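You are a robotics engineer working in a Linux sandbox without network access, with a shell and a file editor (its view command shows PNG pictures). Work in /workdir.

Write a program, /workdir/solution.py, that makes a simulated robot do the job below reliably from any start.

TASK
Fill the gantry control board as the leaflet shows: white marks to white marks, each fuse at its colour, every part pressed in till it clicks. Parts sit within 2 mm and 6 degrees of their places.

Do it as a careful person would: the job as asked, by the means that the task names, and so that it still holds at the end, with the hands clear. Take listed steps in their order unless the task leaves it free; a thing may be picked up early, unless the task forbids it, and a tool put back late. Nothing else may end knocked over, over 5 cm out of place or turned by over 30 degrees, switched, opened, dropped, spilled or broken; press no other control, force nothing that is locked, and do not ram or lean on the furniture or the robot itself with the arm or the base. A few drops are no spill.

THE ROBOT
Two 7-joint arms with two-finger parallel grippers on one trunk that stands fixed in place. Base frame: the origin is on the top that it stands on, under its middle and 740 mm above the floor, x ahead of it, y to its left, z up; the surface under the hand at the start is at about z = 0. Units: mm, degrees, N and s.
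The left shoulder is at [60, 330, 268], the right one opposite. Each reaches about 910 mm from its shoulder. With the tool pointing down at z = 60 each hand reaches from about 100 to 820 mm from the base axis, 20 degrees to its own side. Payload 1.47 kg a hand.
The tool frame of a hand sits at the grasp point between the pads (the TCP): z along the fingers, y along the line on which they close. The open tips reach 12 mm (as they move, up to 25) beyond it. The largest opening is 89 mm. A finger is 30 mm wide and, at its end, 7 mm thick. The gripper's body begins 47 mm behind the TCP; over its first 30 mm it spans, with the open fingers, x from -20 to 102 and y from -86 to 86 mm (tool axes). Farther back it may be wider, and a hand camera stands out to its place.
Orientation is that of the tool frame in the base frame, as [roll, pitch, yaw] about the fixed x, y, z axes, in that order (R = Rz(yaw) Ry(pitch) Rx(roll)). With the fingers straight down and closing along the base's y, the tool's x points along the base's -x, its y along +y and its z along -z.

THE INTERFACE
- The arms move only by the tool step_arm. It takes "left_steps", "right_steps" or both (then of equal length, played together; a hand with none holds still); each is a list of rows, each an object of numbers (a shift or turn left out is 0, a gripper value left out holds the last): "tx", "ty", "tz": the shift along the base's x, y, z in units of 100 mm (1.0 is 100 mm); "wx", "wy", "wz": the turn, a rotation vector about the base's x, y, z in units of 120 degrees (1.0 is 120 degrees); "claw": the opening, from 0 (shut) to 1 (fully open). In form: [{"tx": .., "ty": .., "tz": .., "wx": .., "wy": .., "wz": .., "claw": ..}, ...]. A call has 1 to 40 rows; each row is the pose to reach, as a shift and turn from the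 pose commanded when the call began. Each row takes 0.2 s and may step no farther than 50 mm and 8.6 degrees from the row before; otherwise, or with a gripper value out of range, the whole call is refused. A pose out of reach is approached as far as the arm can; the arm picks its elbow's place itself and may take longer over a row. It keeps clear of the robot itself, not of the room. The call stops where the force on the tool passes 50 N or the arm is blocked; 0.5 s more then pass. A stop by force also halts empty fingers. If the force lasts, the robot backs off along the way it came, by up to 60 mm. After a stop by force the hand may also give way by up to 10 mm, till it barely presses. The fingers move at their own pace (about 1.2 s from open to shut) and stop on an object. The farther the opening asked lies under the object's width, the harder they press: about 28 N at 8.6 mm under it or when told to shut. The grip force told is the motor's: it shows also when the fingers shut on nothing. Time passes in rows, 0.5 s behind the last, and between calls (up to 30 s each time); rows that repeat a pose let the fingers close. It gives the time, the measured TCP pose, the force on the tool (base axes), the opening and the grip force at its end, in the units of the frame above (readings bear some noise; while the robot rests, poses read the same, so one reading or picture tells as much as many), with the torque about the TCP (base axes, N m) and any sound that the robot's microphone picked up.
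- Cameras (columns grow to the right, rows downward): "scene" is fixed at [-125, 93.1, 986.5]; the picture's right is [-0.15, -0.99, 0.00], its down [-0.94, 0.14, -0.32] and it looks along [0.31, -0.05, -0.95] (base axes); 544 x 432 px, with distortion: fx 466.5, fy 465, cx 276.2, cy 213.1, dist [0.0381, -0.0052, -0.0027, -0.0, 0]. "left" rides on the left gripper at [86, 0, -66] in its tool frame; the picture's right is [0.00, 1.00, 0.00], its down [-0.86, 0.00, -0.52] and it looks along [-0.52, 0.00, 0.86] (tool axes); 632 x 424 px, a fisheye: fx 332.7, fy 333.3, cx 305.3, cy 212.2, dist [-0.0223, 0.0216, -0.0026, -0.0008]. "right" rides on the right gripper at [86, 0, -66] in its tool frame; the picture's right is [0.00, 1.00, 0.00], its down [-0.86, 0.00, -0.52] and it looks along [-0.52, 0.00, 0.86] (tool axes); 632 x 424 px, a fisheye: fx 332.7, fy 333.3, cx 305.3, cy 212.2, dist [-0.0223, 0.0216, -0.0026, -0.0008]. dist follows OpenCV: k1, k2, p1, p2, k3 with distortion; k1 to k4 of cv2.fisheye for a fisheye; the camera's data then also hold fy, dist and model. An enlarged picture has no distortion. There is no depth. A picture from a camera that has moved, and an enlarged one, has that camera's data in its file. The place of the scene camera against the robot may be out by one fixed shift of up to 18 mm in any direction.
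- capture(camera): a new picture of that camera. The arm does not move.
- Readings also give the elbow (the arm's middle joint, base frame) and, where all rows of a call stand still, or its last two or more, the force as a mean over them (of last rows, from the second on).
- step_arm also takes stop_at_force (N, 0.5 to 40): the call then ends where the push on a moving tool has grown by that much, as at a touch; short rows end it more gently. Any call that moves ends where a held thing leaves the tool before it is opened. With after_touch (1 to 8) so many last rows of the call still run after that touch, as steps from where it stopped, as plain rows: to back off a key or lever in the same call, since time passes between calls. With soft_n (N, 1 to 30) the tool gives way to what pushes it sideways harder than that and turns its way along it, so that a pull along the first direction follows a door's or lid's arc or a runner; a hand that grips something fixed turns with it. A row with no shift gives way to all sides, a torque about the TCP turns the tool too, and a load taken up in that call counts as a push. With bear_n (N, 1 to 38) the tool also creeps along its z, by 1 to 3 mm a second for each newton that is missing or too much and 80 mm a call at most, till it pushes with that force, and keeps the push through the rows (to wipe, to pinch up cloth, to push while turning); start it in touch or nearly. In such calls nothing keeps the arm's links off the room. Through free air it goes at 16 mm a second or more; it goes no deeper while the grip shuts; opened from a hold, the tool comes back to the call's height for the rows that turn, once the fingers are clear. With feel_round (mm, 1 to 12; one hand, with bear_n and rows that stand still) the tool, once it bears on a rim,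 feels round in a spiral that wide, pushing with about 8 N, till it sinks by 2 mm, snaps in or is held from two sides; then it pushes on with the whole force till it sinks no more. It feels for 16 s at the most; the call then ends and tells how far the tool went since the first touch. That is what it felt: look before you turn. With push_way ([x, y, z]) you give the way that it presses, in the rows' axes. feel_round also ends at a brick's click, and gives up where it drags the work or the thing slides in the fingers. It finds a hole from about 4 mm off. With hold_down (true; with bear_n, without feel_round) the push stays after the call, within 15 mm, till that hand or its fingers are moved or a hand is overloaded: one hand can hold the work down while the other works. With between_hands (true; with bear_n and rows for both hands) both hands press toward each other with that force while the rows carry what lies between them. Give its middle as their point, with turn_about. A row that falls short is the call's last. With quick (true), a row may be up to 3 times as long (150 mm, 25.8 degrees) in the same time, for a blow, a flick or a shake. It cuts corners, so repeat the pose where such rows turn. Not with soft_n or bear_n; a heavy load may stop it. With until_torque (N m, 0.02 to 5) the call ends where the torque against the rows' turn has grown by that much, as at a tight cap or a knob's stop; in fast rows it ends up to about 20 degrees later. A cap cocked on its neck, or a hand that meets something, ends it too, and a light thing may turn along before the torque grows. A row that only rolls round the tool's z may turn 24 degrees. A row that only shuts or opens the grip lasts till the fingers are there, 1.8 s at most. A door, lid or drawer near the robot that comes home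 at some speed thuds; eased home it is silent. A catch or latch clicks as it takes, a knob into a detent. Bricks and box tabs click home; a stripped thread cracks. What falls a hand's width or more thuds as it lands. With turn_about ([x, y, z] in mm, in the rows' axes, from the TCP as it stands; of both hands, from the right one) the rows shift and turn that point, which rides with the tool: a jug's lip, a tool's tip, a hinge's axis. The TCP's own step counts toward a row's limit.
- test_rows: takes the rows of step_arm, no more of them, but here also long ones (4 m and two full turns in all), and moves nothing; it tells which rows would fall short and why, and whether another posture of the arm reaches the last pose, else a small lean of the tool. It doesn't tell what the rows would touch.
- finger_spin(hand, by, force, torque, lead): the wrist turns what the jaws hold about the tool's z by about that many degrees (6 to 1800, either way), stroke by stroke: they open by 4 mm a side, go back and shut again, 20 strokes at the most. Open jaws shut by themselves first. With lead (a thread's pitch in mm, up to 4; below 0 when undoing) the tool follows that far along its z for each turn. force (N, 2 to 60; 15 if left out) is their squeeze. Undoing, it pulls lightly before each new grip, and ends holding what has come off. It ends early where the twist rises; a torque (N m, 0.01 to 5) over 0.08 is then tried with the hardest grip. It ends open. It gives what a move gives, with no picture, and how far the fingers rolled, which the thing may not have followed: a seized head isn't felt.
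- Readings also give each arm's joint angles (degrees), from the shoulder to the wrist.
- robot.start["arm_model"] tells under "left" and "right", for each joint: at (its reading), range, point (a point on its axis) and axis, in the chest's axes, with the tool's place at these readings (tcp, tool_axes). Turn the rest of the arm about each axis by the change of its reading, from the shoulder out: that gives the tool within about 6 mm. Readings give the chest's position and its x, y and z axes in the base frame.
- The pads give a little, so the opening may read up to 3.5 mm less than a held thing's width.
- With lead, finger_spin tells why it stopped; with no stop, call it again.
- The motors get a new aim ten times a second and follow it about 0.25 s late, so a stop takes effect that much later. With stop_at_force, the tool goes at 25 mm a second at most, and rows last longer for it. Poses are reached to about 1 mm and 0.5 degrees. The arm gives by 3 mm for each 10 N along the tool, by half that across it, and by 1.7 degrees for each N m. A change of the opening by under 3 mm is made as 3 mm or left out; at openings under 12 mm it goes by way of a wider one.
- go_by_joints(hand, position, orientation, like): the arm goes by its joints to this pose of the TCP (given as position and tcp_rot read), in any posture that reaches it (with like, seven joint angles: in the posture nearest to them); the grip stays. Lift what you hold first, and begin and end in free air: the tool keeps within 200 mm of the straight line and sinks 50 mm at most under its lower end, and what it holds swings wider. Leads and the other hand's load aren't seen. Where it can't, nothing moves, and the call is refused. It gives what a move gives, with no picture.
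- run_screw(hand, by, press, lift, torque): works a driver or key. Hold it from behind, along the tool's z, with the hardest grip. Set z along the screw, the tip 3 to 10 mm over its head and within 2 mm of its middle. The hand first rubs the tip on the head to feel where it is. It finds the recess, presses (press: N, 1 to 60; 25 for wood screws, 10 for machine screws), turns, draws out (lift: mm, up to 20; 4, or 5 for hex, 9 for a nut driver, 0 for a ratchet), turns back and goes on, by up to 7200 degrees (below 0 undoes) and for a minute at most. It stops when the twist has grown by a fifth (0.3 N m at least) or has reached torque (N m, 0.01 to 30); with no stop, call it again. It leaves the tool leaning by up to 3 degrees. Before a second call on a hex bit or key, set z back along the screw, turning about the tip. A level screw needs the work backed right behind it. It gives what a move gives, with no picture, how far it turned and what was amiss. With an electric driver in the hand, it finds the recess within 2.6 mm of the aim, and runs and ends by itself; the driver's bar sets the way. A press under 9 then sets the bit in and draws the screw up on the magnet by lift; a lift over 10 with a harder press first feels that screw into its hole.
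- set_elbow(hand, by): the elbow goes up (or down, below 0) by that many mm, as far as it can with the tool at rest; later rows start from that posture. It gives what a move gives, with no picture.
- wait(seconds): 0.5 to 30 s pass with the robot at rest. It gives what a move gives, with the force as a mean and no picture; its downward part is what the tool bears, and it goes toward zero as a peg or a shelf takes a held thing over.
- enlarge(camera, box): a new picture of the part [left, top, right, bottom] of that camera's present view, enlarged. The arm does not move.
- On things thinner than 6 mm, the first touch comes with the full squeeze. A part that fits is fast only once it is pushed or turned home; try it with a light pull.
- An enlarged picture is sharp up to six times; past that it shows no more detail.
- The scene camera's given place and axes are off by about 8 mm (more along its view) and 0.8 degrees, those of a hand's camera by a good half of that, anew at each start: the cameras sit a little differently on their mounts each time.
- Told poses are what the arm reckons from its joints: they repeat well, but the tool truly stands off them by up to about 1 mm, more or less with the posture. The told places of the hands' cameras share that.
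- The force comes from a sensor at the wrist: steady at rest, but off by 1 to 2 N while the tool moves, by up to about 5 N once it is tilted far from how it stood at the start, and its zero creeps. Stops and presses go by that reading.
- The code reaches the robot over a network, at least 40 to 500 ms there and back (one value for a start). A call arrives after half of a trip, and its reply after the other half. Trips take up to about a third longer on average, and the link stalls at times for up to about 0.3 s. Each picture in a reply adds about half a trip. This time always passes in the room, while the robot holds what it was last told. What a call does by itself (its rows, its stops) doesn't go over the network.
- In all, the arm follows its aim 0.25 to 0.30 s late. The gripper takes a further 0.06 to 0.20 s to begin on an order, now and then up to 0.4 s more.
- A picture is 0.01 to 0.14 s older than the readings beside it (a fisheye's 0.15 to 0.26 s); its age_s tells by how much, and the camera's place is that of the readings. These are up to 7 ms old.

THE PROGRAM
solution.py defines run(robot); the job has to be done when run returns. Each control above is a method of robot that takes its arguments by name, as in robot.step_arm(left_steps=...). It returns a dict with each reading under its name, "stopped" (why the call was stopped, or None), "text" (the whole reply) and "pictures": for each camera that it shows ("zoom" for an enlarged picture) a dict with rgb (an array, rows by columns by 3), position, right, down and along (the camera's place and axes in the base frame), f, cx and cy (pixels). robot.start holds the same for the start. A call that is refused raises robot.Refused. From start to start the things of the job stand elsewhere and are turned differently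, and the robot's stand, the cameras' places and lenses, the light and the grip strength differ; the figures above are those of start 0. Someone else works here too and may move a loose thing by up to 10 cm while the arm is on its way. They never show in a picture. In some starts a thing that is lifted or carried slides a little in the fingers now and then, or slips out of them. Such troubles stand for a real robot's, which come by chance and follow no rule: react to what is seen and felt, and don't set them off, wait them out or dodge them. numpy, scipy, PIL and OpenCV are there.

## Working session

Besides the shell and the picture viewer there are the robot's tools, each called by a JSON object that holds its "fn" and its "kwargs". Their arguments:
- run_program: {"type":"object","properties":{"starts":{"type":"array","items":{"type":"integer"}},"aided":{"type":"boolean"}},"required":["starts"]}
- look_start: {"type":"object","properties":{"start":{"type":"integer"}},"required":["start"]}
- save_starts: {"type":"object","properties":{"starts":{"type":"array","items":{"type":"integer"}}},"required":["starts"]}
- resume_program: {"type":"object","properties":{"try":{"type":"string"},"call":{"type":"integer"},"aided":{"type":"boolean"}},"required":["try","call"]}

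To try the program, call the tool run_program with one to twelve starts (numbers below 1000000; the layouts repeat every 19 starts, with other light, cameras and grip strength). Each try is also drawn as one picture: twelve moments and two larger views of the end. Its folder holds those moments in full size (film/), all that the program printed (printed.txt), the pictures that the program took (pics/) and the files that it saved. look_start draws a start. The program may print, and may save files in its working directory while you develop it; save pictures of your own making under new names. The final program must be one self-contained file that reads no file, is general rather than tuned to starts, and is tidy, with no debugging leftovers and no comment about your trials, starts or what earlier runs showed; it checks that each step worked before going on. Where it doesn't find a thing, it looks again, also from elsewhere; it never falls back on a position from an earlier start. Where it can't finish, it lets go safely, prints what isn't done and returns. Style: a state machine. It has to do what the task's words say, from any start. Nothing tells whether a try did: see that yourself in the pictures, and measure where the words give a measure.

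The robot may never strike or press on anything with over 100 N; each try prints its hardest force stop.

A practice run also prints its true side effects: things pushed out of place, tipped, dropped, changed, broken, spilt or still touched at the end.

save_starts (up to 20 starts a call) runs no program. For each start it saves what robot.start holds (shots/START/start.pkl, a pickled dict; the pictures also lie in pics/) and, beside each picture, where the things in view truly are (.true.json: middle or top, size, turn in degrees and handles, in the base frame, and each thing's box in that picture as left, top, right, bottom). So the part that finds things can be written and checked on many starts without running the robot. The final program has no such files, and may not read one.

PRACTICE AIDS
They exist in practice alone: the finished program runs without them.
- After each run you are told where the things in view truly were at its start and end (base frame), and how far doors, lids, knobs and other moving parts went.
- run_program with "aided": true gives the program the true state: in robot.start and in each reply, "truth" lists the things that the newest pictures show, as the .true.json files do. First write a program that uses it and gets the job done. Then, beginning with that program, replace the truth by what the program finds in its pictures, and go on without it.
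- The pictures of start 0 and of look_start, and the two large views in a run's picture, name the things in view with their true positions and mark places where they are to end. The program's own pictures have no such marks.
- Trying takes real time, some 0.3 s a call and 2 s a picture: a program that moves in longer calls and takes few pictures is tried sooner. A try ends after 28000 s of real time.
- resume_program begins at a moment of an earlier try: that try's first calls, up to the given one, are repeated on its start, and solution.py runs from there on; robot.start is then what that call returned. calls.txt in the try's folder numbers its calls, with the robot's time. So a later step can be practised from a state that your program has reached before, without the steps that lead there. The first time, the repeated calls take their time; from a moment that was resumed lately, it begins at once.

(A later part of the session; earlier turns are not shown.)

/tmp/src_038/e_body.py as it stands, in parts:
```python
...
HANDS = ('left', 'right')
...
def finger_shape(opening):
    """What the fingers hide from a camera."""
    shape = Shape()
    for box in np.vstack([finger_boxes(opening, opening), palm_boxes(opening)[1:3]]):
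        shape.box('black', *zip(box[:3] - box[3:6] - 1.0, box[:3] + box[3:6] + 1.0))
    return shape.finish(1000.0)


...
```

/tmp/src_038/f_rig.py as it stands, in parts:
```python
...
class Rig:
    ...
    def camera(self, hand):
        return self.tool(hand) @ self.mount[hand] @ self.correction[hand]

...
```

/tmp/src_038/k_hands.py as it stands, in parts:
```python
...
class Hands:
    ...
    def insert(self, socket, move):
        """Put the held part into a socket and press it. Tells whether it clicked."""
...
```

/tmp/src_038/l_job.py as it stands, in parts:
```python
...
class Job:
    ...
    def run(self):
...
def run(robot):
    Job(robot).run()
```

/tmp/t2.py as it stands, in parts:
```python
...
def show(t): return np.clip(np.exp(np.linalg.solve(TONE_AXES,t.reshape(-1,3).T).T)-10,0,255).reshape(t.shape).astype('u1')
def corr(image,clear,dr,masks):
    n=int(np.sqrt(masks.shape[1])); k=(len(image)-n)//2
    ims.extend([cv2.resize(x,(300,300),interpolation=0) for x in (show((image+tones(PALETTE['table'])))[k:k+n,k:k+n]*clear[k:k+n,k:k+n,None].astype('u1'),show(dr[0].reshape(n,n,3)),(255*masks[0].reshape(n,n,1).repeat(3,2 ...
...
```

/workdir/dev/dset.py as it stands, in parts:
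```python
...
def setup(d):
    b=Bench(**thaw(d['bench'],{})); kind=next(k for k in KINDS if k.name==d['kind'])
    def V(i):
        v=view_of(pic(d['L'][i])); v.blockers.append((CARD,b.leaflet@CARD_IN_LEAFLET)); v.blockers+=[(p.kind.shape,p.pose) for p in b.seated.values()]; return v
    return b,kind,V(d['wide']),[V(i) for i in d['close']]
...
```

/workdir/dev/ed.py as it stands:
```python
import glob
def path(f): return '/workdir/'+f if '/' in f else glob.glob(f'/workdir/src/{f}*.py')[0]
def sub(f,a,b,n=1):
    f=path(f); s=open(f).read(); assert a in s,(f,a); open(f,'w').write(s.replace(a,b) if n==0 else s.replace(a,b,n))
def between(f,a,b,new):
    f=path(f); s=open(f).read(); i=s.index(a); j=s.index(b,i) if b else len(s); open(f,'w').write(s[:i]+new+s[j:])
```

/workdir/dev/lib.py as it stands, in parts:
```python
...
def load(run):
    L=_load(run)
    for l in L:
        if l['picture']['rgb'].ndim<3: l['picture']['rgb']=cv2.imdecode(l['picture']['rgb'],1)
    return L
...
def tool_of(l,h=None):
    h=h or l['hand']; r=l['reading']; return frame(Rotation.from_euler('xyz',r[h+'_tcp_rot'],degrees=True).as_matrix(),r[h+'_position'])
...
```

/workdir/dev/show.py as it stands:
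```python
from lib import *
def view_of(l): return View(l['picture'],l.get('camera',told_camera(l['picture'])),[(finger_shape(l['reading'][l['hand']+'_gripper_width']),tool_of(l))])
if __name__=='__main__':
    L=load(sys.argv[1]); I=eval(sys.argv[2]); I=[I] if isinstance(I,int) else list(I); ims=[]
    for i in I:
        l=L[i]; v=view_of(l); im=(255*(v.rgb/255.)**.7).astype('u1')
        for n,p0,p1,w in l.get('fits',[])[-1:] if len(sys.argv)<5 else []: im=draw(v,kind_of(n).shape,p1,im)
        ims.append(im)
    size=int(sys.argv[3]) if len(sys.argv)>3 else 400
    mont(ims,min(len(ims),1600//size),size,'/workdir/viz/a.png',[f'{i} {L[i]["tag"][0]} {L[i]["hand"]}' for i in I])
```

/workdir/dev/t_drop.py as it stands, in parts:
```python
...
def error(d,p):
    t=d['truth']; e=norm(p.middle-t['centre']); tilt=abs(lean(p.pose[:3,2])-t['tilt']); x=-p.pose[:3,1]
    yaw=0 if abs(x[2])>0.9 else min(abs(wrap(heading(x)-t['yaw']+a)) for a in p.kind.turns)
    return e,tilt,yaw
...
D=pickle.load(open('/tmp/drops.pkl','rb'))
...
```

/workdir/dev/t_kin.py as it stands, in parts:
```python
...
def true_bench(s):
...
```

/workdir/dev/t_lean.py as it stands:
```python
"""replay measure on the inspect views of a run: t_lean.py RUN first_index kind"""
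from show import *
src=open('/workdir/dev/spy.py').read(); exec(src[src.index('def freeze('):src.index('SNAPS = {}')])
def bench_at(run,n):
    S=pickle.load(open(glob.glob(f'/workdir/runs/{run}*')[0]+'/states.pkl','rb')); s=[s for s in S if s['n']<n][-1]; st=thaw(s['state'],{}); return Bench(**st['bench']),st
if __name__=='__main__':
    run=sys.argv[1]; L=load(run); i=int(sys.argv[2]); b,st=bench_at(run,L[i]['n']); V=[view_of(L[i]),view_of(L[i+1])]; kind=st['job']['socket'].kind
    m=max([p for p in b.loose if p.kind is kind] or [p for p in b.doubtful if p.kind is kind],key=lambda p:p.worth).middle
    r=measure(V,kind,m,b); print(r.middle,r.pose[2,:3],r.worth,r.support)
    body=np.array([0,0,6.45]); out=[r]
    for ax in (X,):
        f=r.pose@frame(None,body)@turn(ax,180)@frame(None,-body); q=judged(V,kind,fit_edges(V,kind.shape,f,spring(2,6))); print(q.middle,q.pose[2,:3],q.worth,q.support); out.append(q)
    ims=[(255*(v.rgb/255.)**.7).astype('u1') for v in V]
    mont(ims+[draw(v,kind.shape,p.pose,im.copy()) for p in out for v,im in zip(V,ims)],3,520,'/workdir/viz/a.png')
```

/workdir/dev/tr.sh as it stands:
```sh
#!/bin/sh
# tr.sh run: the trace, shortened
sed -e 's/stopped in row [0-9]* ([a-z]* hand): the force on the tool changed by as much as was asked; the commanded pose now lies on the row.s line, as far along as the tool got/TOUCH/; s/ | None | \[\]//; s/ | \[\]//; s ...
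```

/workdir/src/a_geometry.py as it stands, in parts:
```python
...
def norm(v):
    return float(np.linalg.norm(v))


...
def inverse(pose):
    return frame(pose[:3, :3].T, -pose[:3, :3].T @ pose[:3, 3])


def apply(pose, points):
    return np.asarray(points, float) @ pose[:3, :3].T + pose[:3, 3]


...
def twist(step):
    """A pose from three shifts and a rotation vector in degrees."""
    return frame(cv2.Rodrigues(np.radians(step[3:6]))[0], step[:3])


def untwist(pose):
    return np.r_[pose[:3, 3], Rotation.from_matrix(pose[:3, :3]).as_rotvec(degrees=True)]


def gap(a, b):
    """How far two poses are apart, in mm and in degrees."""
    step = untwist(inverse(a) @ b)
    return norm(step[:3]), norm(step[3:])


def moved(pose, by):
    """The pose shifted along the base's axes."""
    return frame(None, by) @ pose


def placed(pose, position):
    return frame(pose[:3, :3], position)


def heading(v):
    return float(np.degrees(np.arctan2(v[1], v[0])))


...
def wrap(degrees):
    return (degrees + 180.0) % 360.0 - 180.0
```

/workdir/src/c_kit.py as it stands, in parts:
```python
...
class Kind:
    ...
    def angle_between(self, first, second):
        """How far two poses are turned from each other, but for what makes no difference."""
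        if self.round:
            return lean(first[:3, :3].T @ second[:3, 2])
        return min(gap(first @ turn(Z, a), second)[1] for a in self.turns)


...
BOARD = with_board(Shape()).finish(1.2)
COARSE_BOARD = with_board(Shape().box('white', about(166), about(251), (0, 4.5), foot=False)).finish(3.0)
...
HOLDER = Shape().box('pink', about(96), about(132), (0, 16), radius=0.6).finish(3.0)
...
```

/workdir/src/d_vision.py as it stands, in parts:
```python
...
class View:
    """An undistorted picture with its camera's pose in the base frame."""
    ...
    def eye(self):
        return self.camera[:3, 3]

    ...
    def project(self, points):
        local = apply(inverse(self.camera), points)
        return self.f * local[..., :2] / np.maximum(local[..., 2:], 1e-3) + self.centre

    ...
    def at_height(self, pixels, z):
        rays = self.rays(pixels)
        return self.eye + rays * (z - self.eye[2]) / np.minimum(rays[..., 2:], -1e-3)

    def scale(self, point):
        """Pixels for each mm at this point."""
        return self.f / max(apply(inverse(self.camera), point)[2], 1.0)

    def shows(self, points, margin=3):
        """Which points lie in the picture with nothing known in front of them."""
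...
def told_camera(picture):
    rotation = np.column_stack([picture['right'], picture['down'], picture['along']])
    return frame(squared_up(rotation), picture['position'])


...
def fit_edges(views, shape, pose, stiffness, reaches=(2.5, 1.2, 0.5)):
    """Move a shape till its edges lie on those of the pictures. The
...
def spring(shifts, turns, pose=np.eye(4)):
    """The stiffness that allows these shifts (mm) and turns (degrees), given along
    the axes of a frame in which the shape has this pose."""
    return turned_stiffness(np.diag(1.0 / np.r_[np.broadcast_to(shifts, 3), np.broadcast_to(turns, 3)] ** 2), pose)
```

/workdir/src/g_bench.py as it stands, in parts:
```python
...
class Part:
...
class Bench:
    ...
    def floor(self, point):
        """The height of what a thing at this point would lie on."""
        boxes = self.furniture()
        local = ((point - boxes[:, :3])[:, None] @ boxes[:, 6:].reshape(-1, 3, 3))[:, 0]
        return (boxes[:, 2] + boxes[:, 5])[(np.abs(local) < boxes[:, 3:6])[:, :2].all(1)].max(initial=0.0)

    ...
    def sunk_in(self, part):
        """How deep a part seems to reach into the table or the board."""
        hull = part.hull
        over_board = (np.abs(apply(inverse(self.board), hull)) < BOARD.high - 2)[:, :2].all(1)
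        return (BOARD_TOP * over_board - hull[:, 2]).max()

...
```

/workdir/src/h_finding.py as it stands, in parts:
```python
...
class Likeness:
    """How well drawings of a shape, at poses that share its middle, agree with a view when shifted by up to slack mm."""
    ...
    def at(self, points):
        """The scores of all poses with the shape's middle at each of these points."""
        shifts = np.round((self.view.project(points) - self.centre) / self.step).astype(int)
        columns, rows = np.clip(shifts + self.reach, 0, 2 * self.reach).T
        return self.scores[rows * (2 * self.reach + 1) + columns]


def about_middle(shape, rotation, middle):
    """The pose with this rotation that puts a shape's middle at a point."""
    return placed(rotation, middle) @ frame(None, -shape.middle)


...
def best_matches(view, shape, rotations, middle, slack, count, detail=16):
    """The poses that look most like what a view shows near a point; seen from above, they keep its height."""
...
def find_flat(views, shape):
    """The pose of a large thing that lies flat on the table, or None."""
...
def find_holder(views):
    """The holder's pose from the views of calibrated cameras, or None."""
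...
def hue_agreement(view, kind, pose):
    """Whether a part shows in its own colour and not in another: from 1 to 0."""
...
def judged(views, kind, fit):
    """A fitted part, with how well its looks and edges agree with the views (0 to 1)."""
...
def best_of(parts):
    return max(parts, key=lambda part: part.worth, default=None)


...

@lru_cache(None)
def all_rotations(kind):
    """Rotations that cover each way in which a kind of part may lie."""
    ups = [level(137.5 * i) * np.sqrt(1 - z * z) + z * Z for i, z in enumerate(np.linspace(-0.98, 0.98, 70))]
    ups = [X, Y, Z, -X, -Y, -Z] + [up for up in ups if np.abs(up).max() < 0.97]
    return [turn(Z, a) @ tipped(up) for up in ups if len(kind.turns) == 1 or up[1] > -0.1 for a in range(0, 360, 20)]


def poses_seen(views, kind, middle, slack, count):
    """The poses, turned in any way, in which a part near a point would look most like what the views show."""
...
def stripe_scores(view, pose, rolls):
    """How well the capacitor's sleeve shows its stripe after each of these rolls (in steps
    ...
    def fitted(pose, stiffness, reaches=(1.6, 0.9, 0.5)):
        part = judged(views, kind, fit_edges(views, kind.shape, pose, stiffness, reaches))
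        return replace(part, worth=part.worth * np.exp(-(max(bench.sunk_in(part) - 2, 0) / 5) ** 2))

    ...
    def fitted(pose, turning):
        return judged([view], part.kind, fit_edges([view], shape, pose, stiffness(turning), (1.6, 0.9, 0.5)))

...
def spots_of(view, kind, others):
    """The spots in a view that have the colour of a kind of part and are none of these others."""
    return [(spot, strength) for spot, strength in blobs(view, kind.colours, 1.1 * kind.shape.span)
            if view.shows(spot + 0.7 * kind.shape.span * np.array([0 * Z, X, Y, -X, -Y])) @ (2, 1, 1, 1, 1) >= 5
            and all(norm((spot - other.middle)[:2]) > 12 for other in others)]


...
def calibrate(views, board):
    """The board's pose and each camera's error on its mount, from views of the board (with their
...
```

```bash
cd /workdir/dev; export OMP_NUM_THREADS=1 OPENBLAS_NUM_THREADS=1; cat > t_board.py <<'E'
"""find_flat / calibrate / find_holder on logged first tours"""
import os; os.environ['OMP_NUM_THREADS']=os.environ['OPENBLAS_NUM_THREADS']='1'
from t_stock import *
from t_kin import true_bench
cv2.setNumThreads(1)
def one(run):
    L=load(run); b=pickle.load(open(f'/workdir/runs/{run}/bench.pkl','rb')); bd,lf,ho,_=true_bench(int(run.split('start')[1]))
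    L=[l for l in L[:24] if l['tag'][0]=='survey']
    mk=lambda l:View(l['picture'],told_camera(l['picture']),[(finger_shape(88.7),tool_of(l))])
    T=[(l['hand'],mk(l)) for l in L[:12] if tool_of(l)[2,3]>230]; C=[(l['hand'],mk(l)) for l in L if abs(tool_of(l)[2,3]-175)<2]
    t=time.process_time(); views=[v for _,v in T]; board=find_flat(views,COARSE_BOARD)
    if board is None: return run+' NO BOARD'
    s=f'{run} coarse {untwist(inverse(bd)@board)[[0,1,5]].round(1)}'; board[2,3]=0
    try: board,corr=calibrate(C,board)
    except Trouble as e: return s+str(e)
    for h,v in T: v.camera=v.camera@corr[h]
    s+=f' cal {untwist(inverse(bd)@board)[[0,1,5]].round(2)} dcorr {max(gap(corr[h],b["corr"][h])[0] for h in HANDS):.2f}'
    h=find_holder(views)
    return s+(' NO HOLDER' if h is None else f' holder {(h-ho)[:2,3].round(1)} {wrap(2*(heading(h[:3,0])-heading(ho[:3,0])))/2:.1f}')+f' {time.process_time()-t:.0f}s'
if __name__=='__main__':
    import multiprocessing as mp
    for s in mp.Pool(2).imap(one,[r for r in eval('RUNS'+sys.argv[1]) if r[:3] not in('032','033','034','035','036')]): print(s,flush=True)
E
timeout 570 python t_board.py '[13:]'
```

```text
029_start27 coarse [-5.7 -4.8 -0.2] cal [ 0.14 -0.71 -0.11] dcorr 0.78 holder [ 0.2 -1.6] -0.1 5s
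029_start30 coarse [ 0.2 -1.6 -0.3] cal [ 0.11  0.19 -0.34] dcorr 1.10 holder [-0.8  0.8] -0.6 5s
029_start31 coarse [ 2.2 -1.7 -0.1] cal [-0.2  -0.23 -0.08] dcorr 0.71 holder [ 1.6 -1.2] 0.4 5s
029_start37 coarse [0.5 3.3 0.5] cal [-0.16  0.37  0.14] dcorr 0.85 holder [ 0.3 -0.4] 0.1 5s
030_start40 coarse [-6.9  0.8  0. ] cal [0.51 0.42 0.24] dcorr 0.84 holder [0.9 0.1] 0.2 9s
030_start46 coarse [ 5.8 -1.   0. ] cal [ 0.29 -0.88 -0.06] dcorr 0.61 holder [ 0.3 -1.6] -0.0 7s
030_start47 coarse [ 1.2 -7.4  0.2] cal [ 0.27 -0.9   0.08] dcorr 0.75 holder [ 0.8 -2.3] -0.2 6s
030_start48 coarse [-0.6  7.4 -0.1] cal [-0.04  0.27  0.13] dcorr 0.84 holder [-0.4  1.2] 0.1 6s
030_start51 coarse [-4.8  9.3  0.4] cal [0.14 1.65 0.47] dcorr 0.66 holder [0.3 0.9] 0.3 6s
030_start53 coarse [ 0.2 -2.9 -0.1] cal [-0.04 -0.27 -0.23] dcorr 0.57 holder [-0.3 -1. ] -0.4 6s
030_start54 coarse [2.2 2.8 0.4] cal [0.05 0.48 0.2 ] dcorr 0.49 holder [0.5 0.1] 0.0 5s
030_start55 coarse [-7.9  4.  -0. ] cal [0.1  0.37 0.01] dcorr 0.59 holder [-1. -0.] -0.9 5s
031_start38 coarse [ 6.2 -2.1 -0.2] cal [ 0.69 -0.17 -0.11] dcorr 0.52 holder [ 0.2 -0.2] -0.1 6s
031_start39 coarse [ 6.9 -2.5 -0.3] cal [0.1  0.43 0.18] dcorr 0.93 holder [-0.3  0.1] -0.1 10s
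031_start41 coarse [ 1.4 -1.8  0.8] cal [0.34 0.6  0.59] dcorr 0.84 holder [0.6 2.3] 0.5 9s
031_start42 coarse [-3.3  2.4 -0.3] cal [ 0.21 -0.54 -0.2 ] dcorr 0.83 holder [ 0.2 -0.7] -0.0 5s
031_start43 coarse [-0.8  3.4 -0.5] cal [-0.44  0.28 -0.36] dcorr 1.04 holder [-2.   0.8] -0.7 5s
031_start44 coarse [-1.4  1.5  0.2] cal [0.03 0.6  0.61] dcorr 1.54 holder [1.1 0.1] 0.5 5s
031_start45 coarse [ 1.   3.5 -0.2] cal [-0.12  0.95  0.2 ] dcorr 1.08 holder [-0.1 -1.5] -0.0 5s
031_start49 coarse [ 0.2 -0.4  0.6] cal [-0.    0.95  0.49] dcorr 0.44 holder [ 0.5 -0.1] -0.1 7s
031_start50 coarse [-3.6  0.2 -0.1] cal [-0.07 -0.53 -0.24] dcorr 0.66 holder [ 0.2 -1.1] 0.3 5s
031_start52 coarse [-0.5  0.9 -0. ] cal [ 0.4  -0.99 -0.04] dcorr 0.35 holder [ 0.3 -1.2] -0.0 9s
031_start56 coarse [3.1 0.4 0.2]the cameras do not see the board well
031_start65 coarse [-3.8 -2.2 -0.1] cal [ 0.26  0.68 -0.05] dcorr 0.65 holder [-0.5 -0.1] 0.0 5s
037_start57 coarse [-0.1  1.7 -0.4] cal [ 0.64 -0.43 -0.29] dcorr 1.25 holder [-1.3  0.3] -0.2 6s
037_start58 coarse [3.4 2.9 0.2] cal [0.15 0.99 0.06] dcorr 0.89 holder [0.  1.7] 0.3 5s
037_start59 coarse [ 1.4 -5.9  0.4] cal [ 0.2   0.05 -0.12] dcorr 0.73 holder [-0.3  0.5] -0.1 5s
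037_start60 coarse [-3.   4.8  0.3] cal [0.49 0.78 0.3 ] dcorr 0.79 holder [0.4 1.5] 0.0 5s
037_start62 coarse [1.1 3.1 0.2] cal [-0.28  0.24  0.13] dcorr 1.01 holder [-0.  -0.5] -0.4 5s
037_start66 coarse [-4.1  4.1 -0.3] cal [-0.19 -0.16 -0.27] dcorr 0.55 holder [-0.8 -0.8] -0.2 5s
037_start67 coarse [-4.5 -5.1 -0. ] cal [ 0.29 -0.28  0.01] dcorr 0.82 holder [-0.4  0.2] -0.1 5s
037_start68 coarse [-6.6  4.9 -0.8] cal [ 0.4  -0.75 -0.48] dcorr 0.74 holder [-1.   0.4] -0.7 5s
037_start69 coarse [ 3.6 -3.1 -0.1] cal [-0.29  0.33 -0.14] dcorr 0.52 holder [0.6 0.1] 0.3 4s
037_start70 coarse [-0.8  0.5 -0.2] cal [ 0.4  -0.48 -0.22] dcorr 0.62 holder [ 0.5 -0.4] -0.1 5s
037_start74 coarse [-4.7 -0.5  0.6] cal [0.12 0.99 0.33] dcorr 0.50 holder [0.5 0.3] 0.3 6s
037_start75 coarse [ 1.1 -1.4  0.3] cal [0.15 0.8  0.11] dcorr 0.86 holder [0.3 0.9] 0.1 7s
038_start1007 coarse [ 8.8  2.6 -0.1] cal [-0.36  0.59 -0.12] dcorr 0.95 holder [-0.2  0.9] -0.2 6s
038_start1008 coarse [ 3.4 -5.4 -0.3] cal [-0.15 -0.72  0.03] dcorr 0.61 holder [-0.6 -1.4] -0.1 5s
038_start1009 coarse [ 4.4  2.  -0.4] cal [ 0.4   0.43 -0.05] dcorr 0.93 holder [0.7 2. ] 0.1 6s
038_start1010 coarse [ 2.1  3.4 -0.1] cal [ 0.88 -0.03  0.16] dcorr 0.75 holder [ 1.1 -0.5] 0.3 6s
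038_start1011 coarse [-1.6  2.2 -0.4] cal [ 1.11 -0.38 -0.3 ] dcorr 0.84 holder [ 1.2 -2.6] -0.2 6s
038_start1012 coarse [ 1.5 -5.9  0.1] cal [-0.02 -0.06 -0.12] dcorr 0.87 holder [-0.9 -0.3] -0.5 6s
038_start1013 coarse [ 0.4 -4.8  0.4] cal [-0.3   0.35  0.22] dcorr 0.94 holder [-1.2 -0.5] 0.2 6s
038_start1014 coarse [-2.3  1.9 -0.4] cal [ 0.27  0.   -0.04] dcorr 0.56 holder [0.3 0.5] 0.0 6s
038_start1016 coarse [-1.9  4.5 -0.6] cal [-0.29 -0.16 -0.12] dcorr 0.46 holder [ 0.1 -0. ] -0.2 6s
038_start1017 coarse [-4.1  0.6 -0. ] cal [ 0.26  0.05 -0.21] dcorr 1.08 holder [ 0.4 -0.8] -0.2 8s
038_start1021 coarse [-1.   5.   0.4] cal [0.71 0.91 0.42] dcorr 0.89 holder [ 1.8 -0.1] 0.2 6s
038_start1023 coarse [-1.7  3.7 -0.2] cal [ 0.44  0.47 -0.06] dcorr 1.01 holder [0.4 0.4] -0.0 6s
```

```bash
cd /workdir/dev; export OMP_NUM_THREADS=1 OPENBLAS_NUM_THREADS=1; ./tr.sh 031_start56 | grep -v "{} pos" | head -8; python - <<'E'
from t_stock import *
L=load('031_start56'); print([(l['tag'][0],l['hand'],round(tool_of(l)[2,3])) for l in L[:26]])
E
cat dset.py | head -40
```

```text
[S0 c0 t=0 real=0] begin None
[S1 c2 t=2 real=1] survey None
 TROUBLE the board is not in sight
[S2 c40 t=47 real=55] recover None
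[S3 c40 t=47 real=55] begin None
[S4 c42 t=50 real=57] survey None
[S5 c116 t=143 real=308] choose None
[S6 c116 t=143 real=308] locate PROCESSOR
[('survey', 'left', 315), ('survey', 'left', 325), ('survey', 'left', 326), ('survey', 'left', 325), ('survey', 'left', 325), ('survey', 'left', 326), ('survey', 'right', 326), ('survey', 'right', 326), ('survey', 'right', 325), ('survey', 'right', 326), ('survey', 'right', 326), ('survey', 'right', 325), ('survey', 'left', 325), ('survey', 'left', 323), ('survey', 'left', 323), ('survey', 'left', 325), ('survey', 'left', 325), ('survey', 'left', 325), ('survey', 'right', 319), ('survey', 'right', 325), ('survey', 'right', 323), ('survey', 'right', 325), ('survey', 'right', 326), ('survey', 'right', 325), ('survey', 'right', 175), ('survey', 'right', 175)]
"""the drop dataset"""
from t_lean import *
def drops(prefix='038'):
    out=[]
    for r in sorted(glob.glob(f'/workdir/runs/{prefix}_*')):
        D=pickle.load(open(r+'/drops.pkl','rb')); L=_load(os.path.basename(r))
        for d in D:
            d['run']=os.path.basename(r); d['L']={i:L[i] for i in [d['wide']]+d['close']}; out.append(d)
    return out
from lib import _load
def pic(l):
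    if l['picture']['rgb'].ndim<3: l=dict(l,picture=dict(l['picture'],rgb=cv2.imdecode(l['picture']['rgb'],1)))
    return l
def setup(d):
    b=Bench(**thaw(d['bench'],{})); kind=next(k for k in KINDS if k.name==d['kind'])
    def V(i):
        v=view_of(pic(d['L'][i])); v.blockers.append((CARD,b.leaflet@CARD_IN_LEAFLET)); v.blockers+=[(p.kind.shape,p.pose) for p in b.seated.values()]; return v
    return b,kind,V(d['wide']),[V(i) for i in d['close']]
def gam(v): return (255*(v.rgb/255.)**.7).astype('u1')
if __name__=='__main__':
    D=drops(); pickle.dump(D,open('/tmp/drops.pkl','wb')); print(len(D),sum(d['truth'] is None for d in D),[len(d['close']) for d in D])
    dist=np.array([norm((np.array(d['truth']['centre'])-d['last'])[:2]) for d in D if d['truth']]); print(np.percentile(dist,[50,75,90,95,100]))
    for k,a in enumerate(range(0,len(D),64)):
        E=[(i,d) for i,d in enumerate(D) if a<=i<a+64 and d['close']]
        mont([gam(setup(d)[3][min(1,len(d['close'])-1)])[50:-50,50:-50] for i,d in E],8,200,f'/workdir/viz/{"ab"[k]}.png',[f'{i} t{d["truth"]["tilt"]}' for i,d in E])
```

```bash
cd /workdir/dev; export OMP_NUM_THREADS=1 OPENBLAS_NUM_THREADS=1; cat sh_d.py; python t_drop.py '[10,93,39,73]' 'measure(V[1:4],kind,guess,b)' v; python sh_d.py '[10,93,39,73]' R
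```

```text
"""sh_d.py 'indices' [R]: the true (or last measured) pose drawn over the close views"""
from t_drop import *
I=list(eval(sys.argv[1])); R={r[0]:r[1] for r in pickle.load(open('/tmp/R.pkl','rb'))} if len(sys.argv)>2 else {}
ims=[];lab=[]
for i in I:
    d=D[i]; b,kind,W,V=setup(d); pose=R[i][0] if R.get(i) else d['pose']
    for v in V:
        c=v.project(apply(d['pose'],kind.shape.middle)); h=int(v.scale(apply(d['pose'],kind.shape.middle))*(kind.shape.span+6)); im=gam(v); k=400/(2*h)
        im=cv2.warpAffine(im,np.array([[k,0,200-k*c[0]],[0,k,200-k*c[1]]]),(400,400),flags=cv2.INTER_CUBIC)
        _,p,w=kind.shape.edges_from(apply(inverse(pose),v.eye)); P=apply(pose,p)
        for u in (v.project(P[v.shows(P)])-c)*k+200: cv2.circle(im,tuple(np.round(u*16).astype(int).tolist()),16,(255,255,0),-1,cv2.LINE_AA,4)
        ims.append(im); lab.append(str(i))
mont(ims,4,400,'/workdir/viz/a.png',lab)
10 processor tilt 0 z 10.0 WRONG (array([  0.8,   0.5, 179.7]), np.float64(0.37), np.float64(0.6))
93 processor tilt 119 z 10.0 none None
39 processor tilt 180 z 22.0 WRONG (array([  0.4,   0.7, 179.8]), np.float64(0.41), np.float64(0.58))
73 driver tilt 133 z 13.0 WRONG (array([  0.7,   0.4, 179.9]), np.float64(0.44), np.float64(0.68))
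right/wrong/none [0, 3, 1] time 2.965785225
```

View /workdir/viz/a.png

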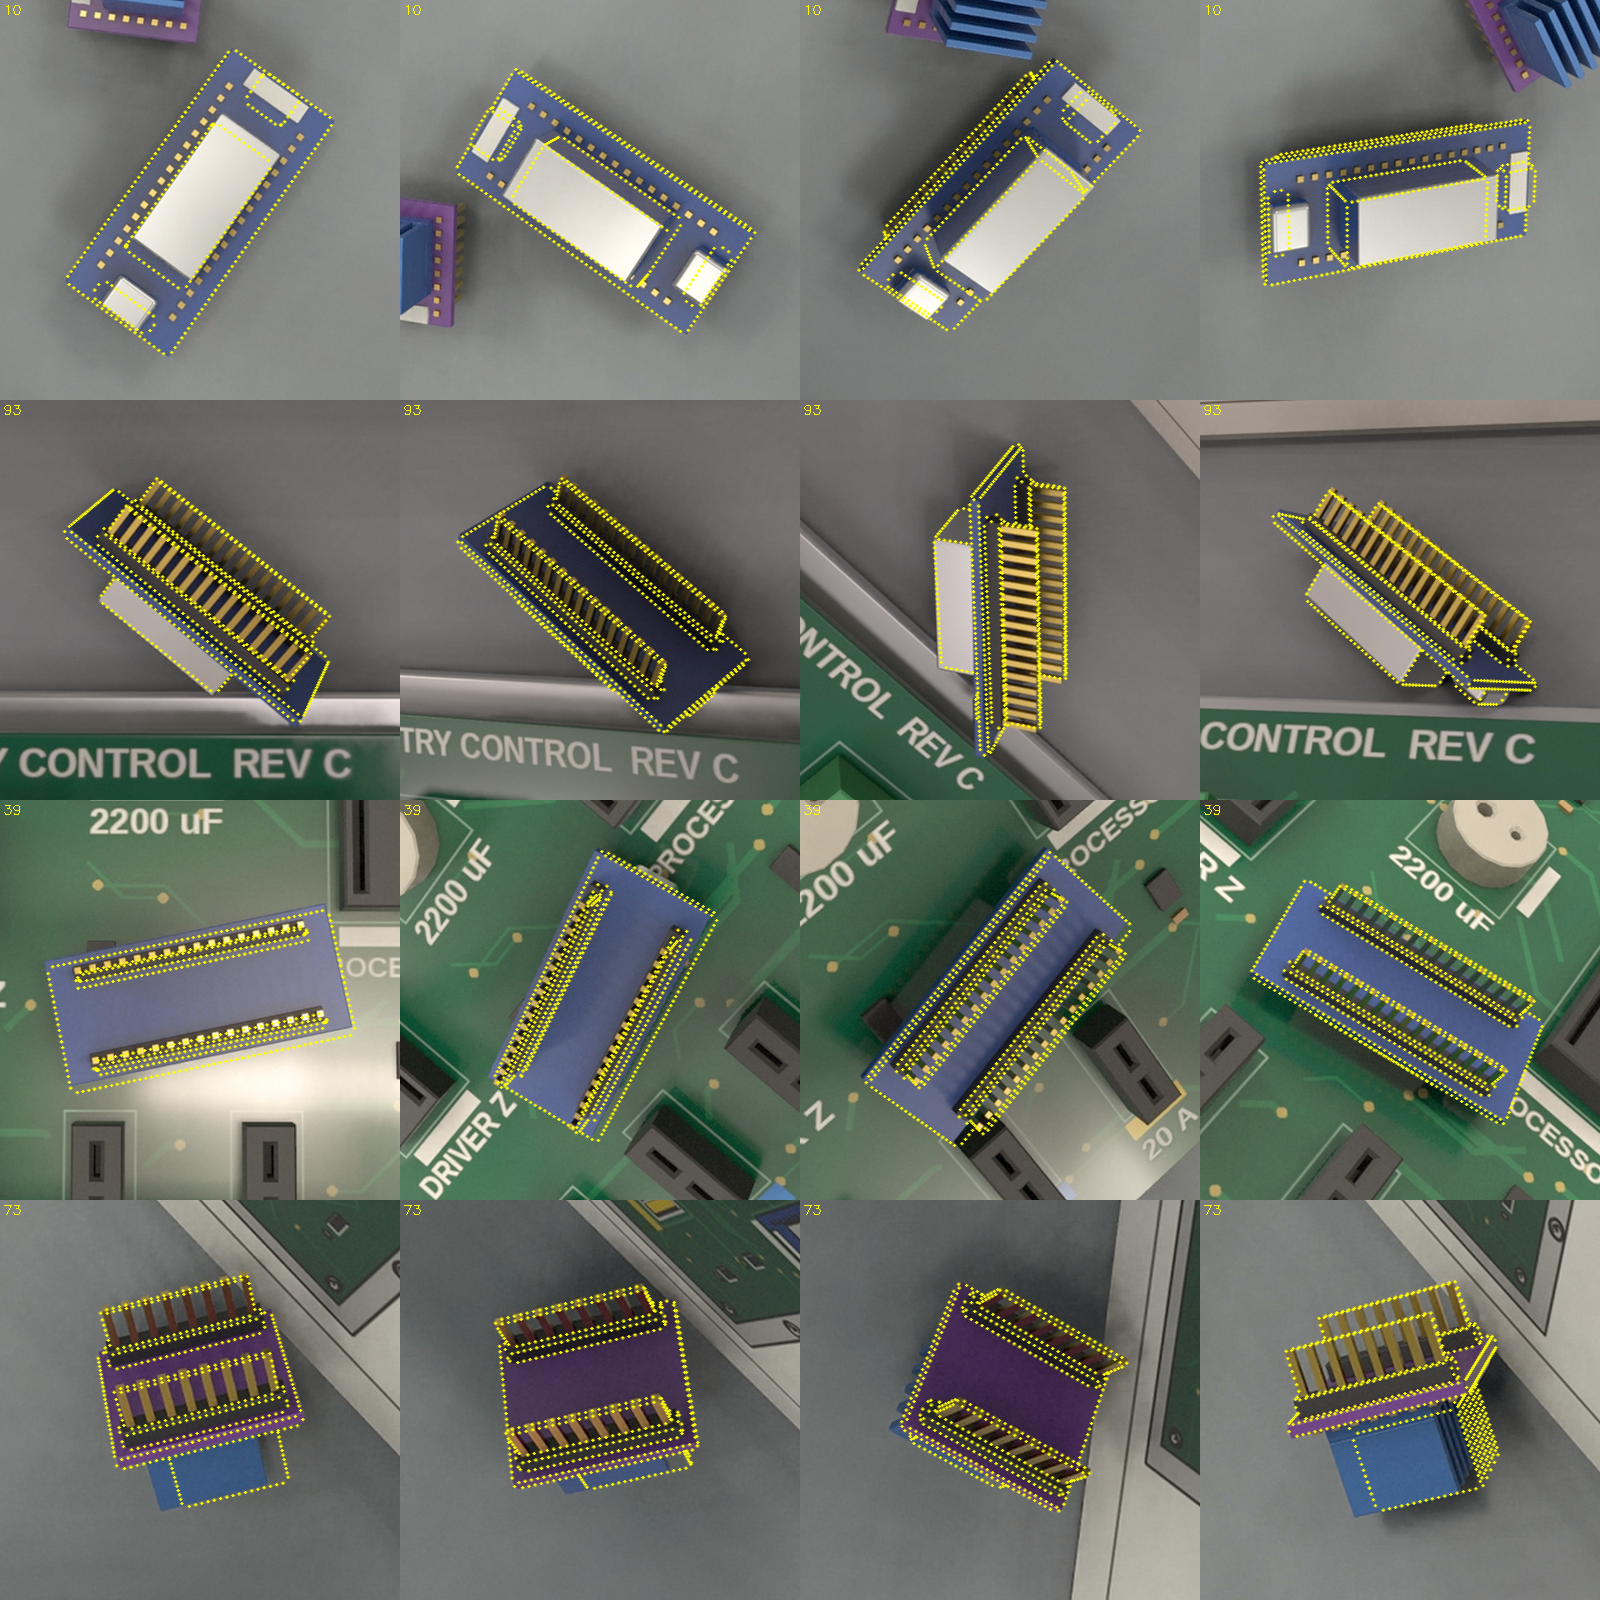

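```bash
cd /workdir/dev; export OMP_NUM_THREADS=1 OPENBLAS_NUM_THREADS=1; cat > /tmp/q.py <<'E'
import sys; sys.path.insert(0,'/workdir/dev')
from t_drop import *
R={r[0]:r[1] for r in pickle.load(open('/tmp/R.pkl','rb'))}
for i in (10,73,93):
    d=D[i]; b,kind,W,V=setup(d); V=V[1:4]
    for name,pose in [('true',d['pose'])]+([('got',R[i][0])]+[('twin',R[i][0]@t) for t in kind.twins] if R[i] else []):
        p=judged(V,kind,fit_edges(V,kind.shape,pose,spring(2,5),(1.6,.9,.5)))
        print(i,name,round(p.worth,2),round(p.support,2),np.round(error(d,p),1),'sunk',round(b.sunk_in(p),1),[round(float(Likeness(v,kind.shape,[p.pose],.1,22).scores.max()),2) for v in V],[round(hue_agreement(v,kind,p.pose),1) for v in V])
    for pose in poses_seen(V,kind,d['guess'],15,10):
        p=judged(V,kind,fit_edges(V,kind.shape,pose,spring(4,15),(2.5,1.8,1.2,.8,.5))); print('   cand',np.round(error(d,Part(kind,pose)),1),'->',np.round(error(d,p),1),round(p.worth,2))
E
python /tmp/q.py
```

```text
10 true 0.55 0.73 [0.7 0.7 0.3] sunk -0.1 [0.8, 0.71, 0.75] [1.0, 1.0, 1.0]
10 got 0.37 0.6 [  0.8   0.7 179.6] sunk -0.1 [0.63, 0.6, 0.6] [1.0, 1.0, 1.0]
10 twin 0.55 0.73 [0.7 0.7 0.3] sunk -0.1 [0.8, 0.71, 0.75] [1.0, 1.0, 1.0]
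10 twin 0.55 0.74 [0.8 0.7 0.3] sunk -0.1 [0.8, 0.71, 0.74] [1.0, 1.0, 1.0]
   cand [ 4.2 17.9 10. ] -> [2.6 9.2 4.5] 0.28
   cand [  1.6   0.  171. ] -> [  1.1   7.7 175.4] 0.23
   cand [  2.   26.5 165.8] -> [  1.9  26.3 169.6] 0.13
   cand [ 5.3 22.6 15.1] -> [ 4.9 18.9 11.7] 0.18
   cand [ 2.3 38.6  1.8] -> [ 3.2 39.5  4.2] 0.13
   cand [ 3.9 26.5  5.8] -> [1.7 2.8 1.4] 0.36
   cand [ 5.3 30.   4.3] -> [ 4.5 30.   3.5] 0.11
   cand [  2.3  33.1 164.5] -> [  1.6  26.  167.2] 0.13
   cand [  5.3  41.2 161.6] -> [  4.3  35.3 163.3] 0.1
   cand [  3.8  17.9 170. ] -> [  3.1  18.4 169.3] 0.17
73 true 0.54 0.76 [0.7 0.4 0.2] sunk -0.4 [0.7, 0.75, 0.7] [1.0, 1.0, 1.0]
73 got 0.44 0.68 [  0.7   0.4 179.9] sunk -0.4 [0.67, 0.73, 0.54] [1.0, 1.0, 1.0]
73 twin 0.1 0.34 [ 0.7  0.4 91.5] sunk -0.5 [0.2, 0.26, 0.46] [1.0, 1.0, 1.0]
73 twin 0.54 0.76 [0.7 0.4 0.2] sunk -0.4 [0.7, 0.75, 0.7] [1.0, 1.0, 1.0]
73 twin 0.1 0.33 [ 0.8  2.7 86.8] sunk 1.3 [0.21, 0.28, 0.45] [1.0, 1.0, 1.0]
73 twin 0.29 0.52 [2.7 0.4 0.9] sunk -0.5 [0.53, 0.64, 0.53] [1.0, 1.0, 1.0]
   cand [  2.3  11.1 178.1] -> [  1.4   9.2 178.4] 0.27
   cand [1.4 9.4 2.8] -> [0.5 2.  2.2] 0.34
   cand [  3.    1.1 178.6] -> [  1.5   0.5 177. ] 0.31
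   cand [2.7 1.1 7.8] -> [2.  4.9 6.1] 0.23
   cand [  1.9  16.9 176.6] -> [  1.1   8.2 176.2] 0.23
   cand [ 2.1 24.4  7.2] -> [ 1.5 20.6  3.5] 0.2
   cand [  4.8  20.5 174.1] -> [  4.2  17.4 174. ] 0.14
   cand [ 4.  23.9  0. ] -> [ 2.9 16.8 17.4] 0.18
   cand [  5.5  29.1 165.2] -> [  4.1  25.6 168. ] 0.15
   cand [ 9.3 47.  12. ] -> [ 8.8 35.  12.8] 0.1
93 true 0.51 0.66 [1.3 0.1 1. ] sunk 0.6 [0.8, 0.75, 0.76] [1.0, 1.0, 1.0]
   cand [ 2.   2.9 13.6] -> [1.8 4.5 0. ] 0.2
   cand [5.9 9.9 0. ] -> [ 5.8 12.7  0. ] 0.15
   cand [  2.    4.6 159.8] -> [  2.6   2.9 160.4] 0.18
   cand [ 5.8 12.9 24.4] -> [ 5.1 11.6 22.8] 0.14
   cand [ 4.3 11.6 63.9] -> [ 4.5 16.  69.6] 0.18
   cand [ 5.1 18.4  0. ] -> [ 4.7 19.8  0. ] 0.15
   cand [  7.5  15.1 155.2] -> [  6.8  10.2 154.8] 0.14
   cand [13.1  6.6 37.1] -> [12.5  4.8 39.2] 0.13
   cand [  6.    4.7 124.2] -> [  5.8   5.8 123.1] 0.17
   cand [ 2.5 16.7  0. ] -> [ 2.8 15.1  0. ] 0.16
```

```bash
cd /workdir/dev; export OMP_NUM_THREADS=1 OPENBLAS_NUM_THREADS=1; python - <<'E'
from ed import *
between('h',"def poses_seen(","def stripe_scores(",'''def poses_seen(views, kind, rotations, middle, slack, count, detail=13):
    """Of these rotations, those in which a part near a point would look most like what the views show, as poses."""
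    shape, chosen = kind.shape, []
    steps = np.arange(-int(slack * detail / shape.span), slack * detail / shape.span) * shape.span / detail
    offsets = np.array([offset for offset in itertools.product(steps, repeat=3) if norm(offset) < slack])
    poses = [about_middle(shape, rotation, middle) for rotation in rotations]
    scores = sum(Likeness(view, shape, poses, slack, detail).at(middle + offsets) for view in views) / len(views)
    scores -= 0.02 * (offsets ** 2).sum(1, keepdims=True) / slack ** 2
    for i in np.argsort(-scores.max(0))[:20 * count]:
        if len(chosen) < count and all(kind.angle_between(poses[i], other) > 25 for other in chosen):
            chosen.append(moved(poses[i], offsets[scores[:, i].argmax()]))
    return chosen


SMALL_TURNS = [twist(np.r_[0, 0, 0, angles]) for angles in itertools.product((0, -7, 7), repeat=3)]


def sharpened(views, kind, pose):
    """A pose near this one that looks more like what the views show."""
    return poses_seen(views, kind, [pose @ small for small in SMALL_TURNS], apply(pose, kind.shape.middle), 4, 1, 22)[0]


''')
between('h',"    best = best_of(fitted(pose, spring(4, 15)","    best = best_of(map(finished",'''    best = best_of(fitted(sharpened(views, kind, pose), spring(4, 15), (1.8, 1.2, 0.8, 0.5))
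                   for pose in poses_seen(views, kind, all_rotations(kind), middle, 15, 8))
    best = best_of([best, fitted(sharpened(views, kind, best.pose), spring(2, 5))])
    twins = sorted((fitted(best.pose @ twin, spring(2, 5)) for twin in [np.eye(4), *kind.twins]), key=lambda part: -part.worth)
''')
E
timeout 570 python t_drop.py 'range(120)' 'measure(V[1:4],kind,guess,b)' v > /tmp/o.txt; grep -v " OK " /tmp/o.txt; python - <<'E'
import pickle,numpy as np
R=pickle.load(open('/tmp/R.pkl','rb')); print(np.percentile([r[1][1] for r in R if r[1]],[0,5,10,25,50]))
E
```

```text
39 processor tilt 180 z 22.0 WRONG (array([  1.3,   0.3, 179.7]), np.float64(0.48), np.float64(0.68))
93 processor tilt 119 z 10.0 WRONG (array([  1.6,   1.1, 179.2]), np.float64(0.5), np.float64(0.66))
right/wrong/none [118, 2, 0] time 3.0070917729166675
[0.35015948 0.39426552 0.45355064 0.50205618 0.57219518]
```

```bash
cd /workdir/dev; export OMP_NUM_THREADS=1 OPENBLAS_NUM_THREADS=1; cat > t_wide.py <<'E'
"""t_wide.py 'indices': rank of the dropped part among the colour spots of the wide view"""
from t_drop import *
def one(i):
    d=D[i]; b,kind,W,V=setup(d); c=np.array(d['truth']['centre']); t0=time.process_time()
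    others=[*b.seated.values(),*b.loose]
    S=spots_of(W,kind,others); out=[]
    for spot,strength in S[:8]:
        middle=W.at_height(W.project(spot),b.floor(spot)+0.4*kind.shape.span)
        p=glimpse(W,kind,middle,b) if 'glimpse' in globals() else None
        out.append((norm((middle-c)[:2])<kind.shape.span*.6+6,round(float(strength),2),p and round(float(p.worth),2),p and round(norm((p.middle-c)[:2]),1),round(norm((spot-d['last'])[:2]))))
    return i,bool(W.shows(c[None])[0]),len(S),out,time.process_time()-t0
if __name__=='__main__':
    import multiprocessing as mp
    R=mp.Pool(2).map(one,list(eval(sys.argv[1])),1); pickle.dump(R,open('/tmp/W.pkl','wb')); ranks=[]
    for i,vis,n,out,dt in R:
        d=D[i]; o=sorted(out,key=lambda o:-(o[2] if o[2] is not None else o[1])); rank=next((k for k,x in enumerate(o) if x[0]),-1); ranks.append(rank if vis else -2)
        if rank: print(i,d['kind'],'tilt',d['truth']['tilt'],'vis',vis,'far',round(norm((np.array(d['truth']['centre'])-d['last'])[:2])),'n',n,'rank',rank,[tuple(x) for x in o[:4]])
    print({r:ranks.count(r) for r in sorted(set(ranks))},np.mean([r[-1] for r in R]))
E
python t_wide.py 'range(120)'; python - <<'E'
from t_drop import *
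b,kind,W,V=setup(D[0]); print(W.size,W.scale(D[0]['last']),V[0].size,V[0].scale(D[0]['guess']))
E
```

```text
9 relay tilt 180 vis True far 90 n 10 rank 2 [(False, 0.54, None, None, 124), (False, 0.44, None, None, 39), (True, 0.33, None, None, 81), (False, 0.26, None, None, 56)]
12 driver tilt 0 vis True far 167 n 2 rank -1 [(False, 0.2, None, None, 132), (False, 0.15, None, None, 101)]
13 terminal block tilt 90 vis False far 198 n 6 rank -1 [(False, 0.24, None, None, 71), (False, 0.19, None, None, 56), (False, 0.19, None, None, 89), (False, 0.18, None, None, 78)]
16 yellow fuse tilt 90 vis True far 26 n 2 rank 1 [(False, 0.39, None, None, 119), (True, 0.37, None, None, 26)]
17 red fuse tilt 180 vis True far 46 n 2 rank 1 [(False, 0.28, None, None, 89), (True, 0.25, None, None, 47)]
19 relay tilt 90 vis True far 3 n 9 rank 4 [(False, 0.5, None, None, 92), (False, 0.41, None, None, 25), (False, 0.22, None, None, 176), (False, 0.2, None, None, 125)]
27 blue fuse tilt 180 vis True far 105 n 2 rank 1 [(False, 0.54, None, None, 55), (True, 0.3, None, None, 104)]
28 relay tilt 90 vis True far 46 n 13 rank 7 [(False, 0.49, None, None, 192), (False, 0.41, None, None, 142), (False, 0.31, None, None, 97), (False, 0.21, None, None, 111)]
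30 driver tilt 90 vis True far 27 n 2 rank 1 [(False, 0.54, None, None, 115), (True, 0.48, None, None, 23)]
38 relay tilt 90 vis True far 70 n 9 rank -1 [(False, 0.73, None, None, 129), (False, 0.67, None, None, 64), (False, 0.25, None, None, 25), (False, 0.13, None, None, 115)]
48 relay tilt 178 vis True far 55 n 10 rank 1 [(False, 0.54, None, None, 98), (True, 0.45, None, None, 45), (False, 0.43, None, None, 92), (False, 0.42, None, None, 42)]
49 relay tilt 90 vis True far 100 n 8 rank 2 [(False, 0.59, None, None, 69), (False, 0.52, None, None, 48), (True, 0.46, None, None, 97), (False, 0.17, None, None, 12)]
54 capacitor tilt 90 vis True far 33 n 3 rank 1 [(False, 0.43, None, None, 25), (True, 0.25, None, None, 28), (False, 0.16, None, None, 177)]
74 terminal block tilt 180 vis True far 47 n 8 rank 1 [(False, 0.52, None, None, 132), (True, 0.47, None, None, 50), (False, 0.27, None, None, 81), (False, 0.26, None, None, 32)]
76 capacitor tilt 90 vis False far 291 n 3 rank -1 [(False, 0.16, None, None, 23), (False, 0.16, None, None, 165), (False, 0.15, None, None, 43)]
92 relay tilt 110 vis True far 20 n 12 rank 1 [(False, 0.66, None, None, 65), (True, 0.42, None, None, 22), (False, 0.33, None, None, 46), (False, 0.28, None, None, 79)]
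100 blue fuse tilt 90 vis True far 3 n 2 rank 1 [(False, 0.31, None, None, 199), (True, 0.28, None, None, 7)]
102 relay tilt 128 vis True far 81 n 8 rank 1 [(False, 0.64, None, None, 75), (True, 0.56, None, None, 81), (False, 0.51, None, None, 115), (False, 0.28, None, None, 143)]
107 yellow fuse tilt 90 vis True far 52 n 2 rank 1 [(False, 0.38, None, None, 97), (True, 0.25, None, None, 51)]
108 blue fuse tilt 90 vis True far 36 n 4 rank 1 [(False, 0.25, None, None, 174), (True, 0.21, None, None, 32), (False, 0.16, None, None, 166), (False, 0.07, None, None, 186)]
{-2: 3, -1: 2, 0: 99, 1: 12, 2: 2, 4: 1, 7: 1} 0.007928812441666678
[632 632] 2.5579923104691242 [632 632] 6.3224052767650365
```

```bash
cd /workdir/dev; export OMP_NUM_THREADS=1 OPENBLAS_NUM_THREADS=1; python - <<'E'
from ed import *
sub('h',"def poses_seen(",'''def glimpse(view, kind, middle):
    """The part, turned in any way, that best explains one view from above near a point."""
    matches = best_matches(view, kind.shape, all_rotations(kind), middle, 0.7 * kind.shape.span, 4, 13)
    poses = [best_matches(view, kind.shape, [placed(pose, (0, 0, 0)) @ small for small in SMALL_TURNS],
                          apply(pose, kind.shape.middle), 2, 1, 22)[0][1] for _, pose in matches]
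    return best_of(judged([view], kind, fit_edges([view], kind.shape, pose, spring(3, 6), (1.4, 0.8, 0.5))) for pose in poses)


def poses_seen(''')
sub('h','''SMALL_TURNS = [twist(np.r_[0, 0, 0, angles]) for angles in itertools.product((0, -7, 7), repeat=3)]


''','')
sub('h','''@lru_cache(None)
def all_rotations''','''SMALL_TURNS = [twist(np.r_[0, 0, 0, angles]) for angles in itertools.product((0, -7, 7), repeat=3)]


@lru_cache(None)
def all_rotations''')
E
sed -i 's/glimpse(W,kind,middle,b)/glimpse(W,kind,middle)/' t_wide.py; timeout 570 python t_wide.py 'range(120)'; python - <<'E'
import pickle,numpy as np
R=pickle.load(open('/tmp/W.pkl','rb')); T=[o[2] for r in R for o in r[3] if o[0] and o[3]<8]; F=[o[2] for r in R for o in r[3] if not o[0]]
print(np.percentile(T,[0,5,10,25,50]),np.percentile(F,[50,75,90,95,99,100]),np.percentile([o[3] for r in R for o in r[3] if o[0]],[50,90,95,100]))
E
```

```text
9 relay tilt 180 vis True far 90 n 10 rank 3 [(False, 0.26, 0.21, 150.8, 56), (False, 0.15, 0.19, 78.3, 83), (False, 0.54, 0.17, 39.2, 124), (True, 0.33, 0.15, 8.2, 81)]
12 driver tilt 0 vis True far 167 n 2 rank -1 [(False, 0.2, 0.03, 159.0, 132), (False, 0.15, 0.0, 81.9, 101)]
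13 terminal block tilt 90 vis False far 198 n 6 rank -1 [(False, 0.19, 0.39, 177.3, 89), (False, 0.24, 0.36, 253.5, 71), (False, 0.18, 0.35, 177.0, 78), (False, 0.19, 0.3, 213.7, 56)]
14 terminal block tilt 60 vis True far 60 n 10 rank 1 [(False, 0.2, 0.38, 102.6, 139), (True, 0.54, 0.36, 0.4, 57), (False, 0.18, 0.27, 19.8, 85), (False, 0.1, 0.18, 93.8, 127)]
30 driver tilt 90 vis True far 27 n 2 rank 1 [(False, 0.54, 0.46, 92.6, 115), (True, 0.48, 0.44, 0.6, 23)]
38 relay tilt 90 vis True far 70 n 9 rank -1 [(False, 0.13, 0.21, 80.2, 115), (False, 0.67, 0.19, 116.6, 64), (False, 0.12, 0.19, 86.1, 136), (False, 0.25, 0.18, 66.1, 25)]
74 terminal block tilt 180 vis True far 47 n 8 rank 5 [(False, 0.52, 0.45, 181.1, 132), (False, 0.27, 0.38, 107.6, 81), (False, 0.26, 0.36, 74.3, 32), (False, 0.23, 0.33, 56.5, 27)]
76 capacitor tilt 90 vis False far 291 n 3 rank -1 [(False, 0.16, 0.38, 284.1, 165), (False, 0.15, 0.19, 262.9, 43), (False, 0.16, 0.11, 315.4, 23)]
{-2: 3, -1: 2, 0: 111, 1: 2, 3: 1, 5: 1} 2.232088970866667
[0.29  0.36  0.397 0.44  0.49 ] [0.18   0.29   0.35   0.38   0.4562 0.49  ] [1.2  2.4  3.11 8.3 ]
```

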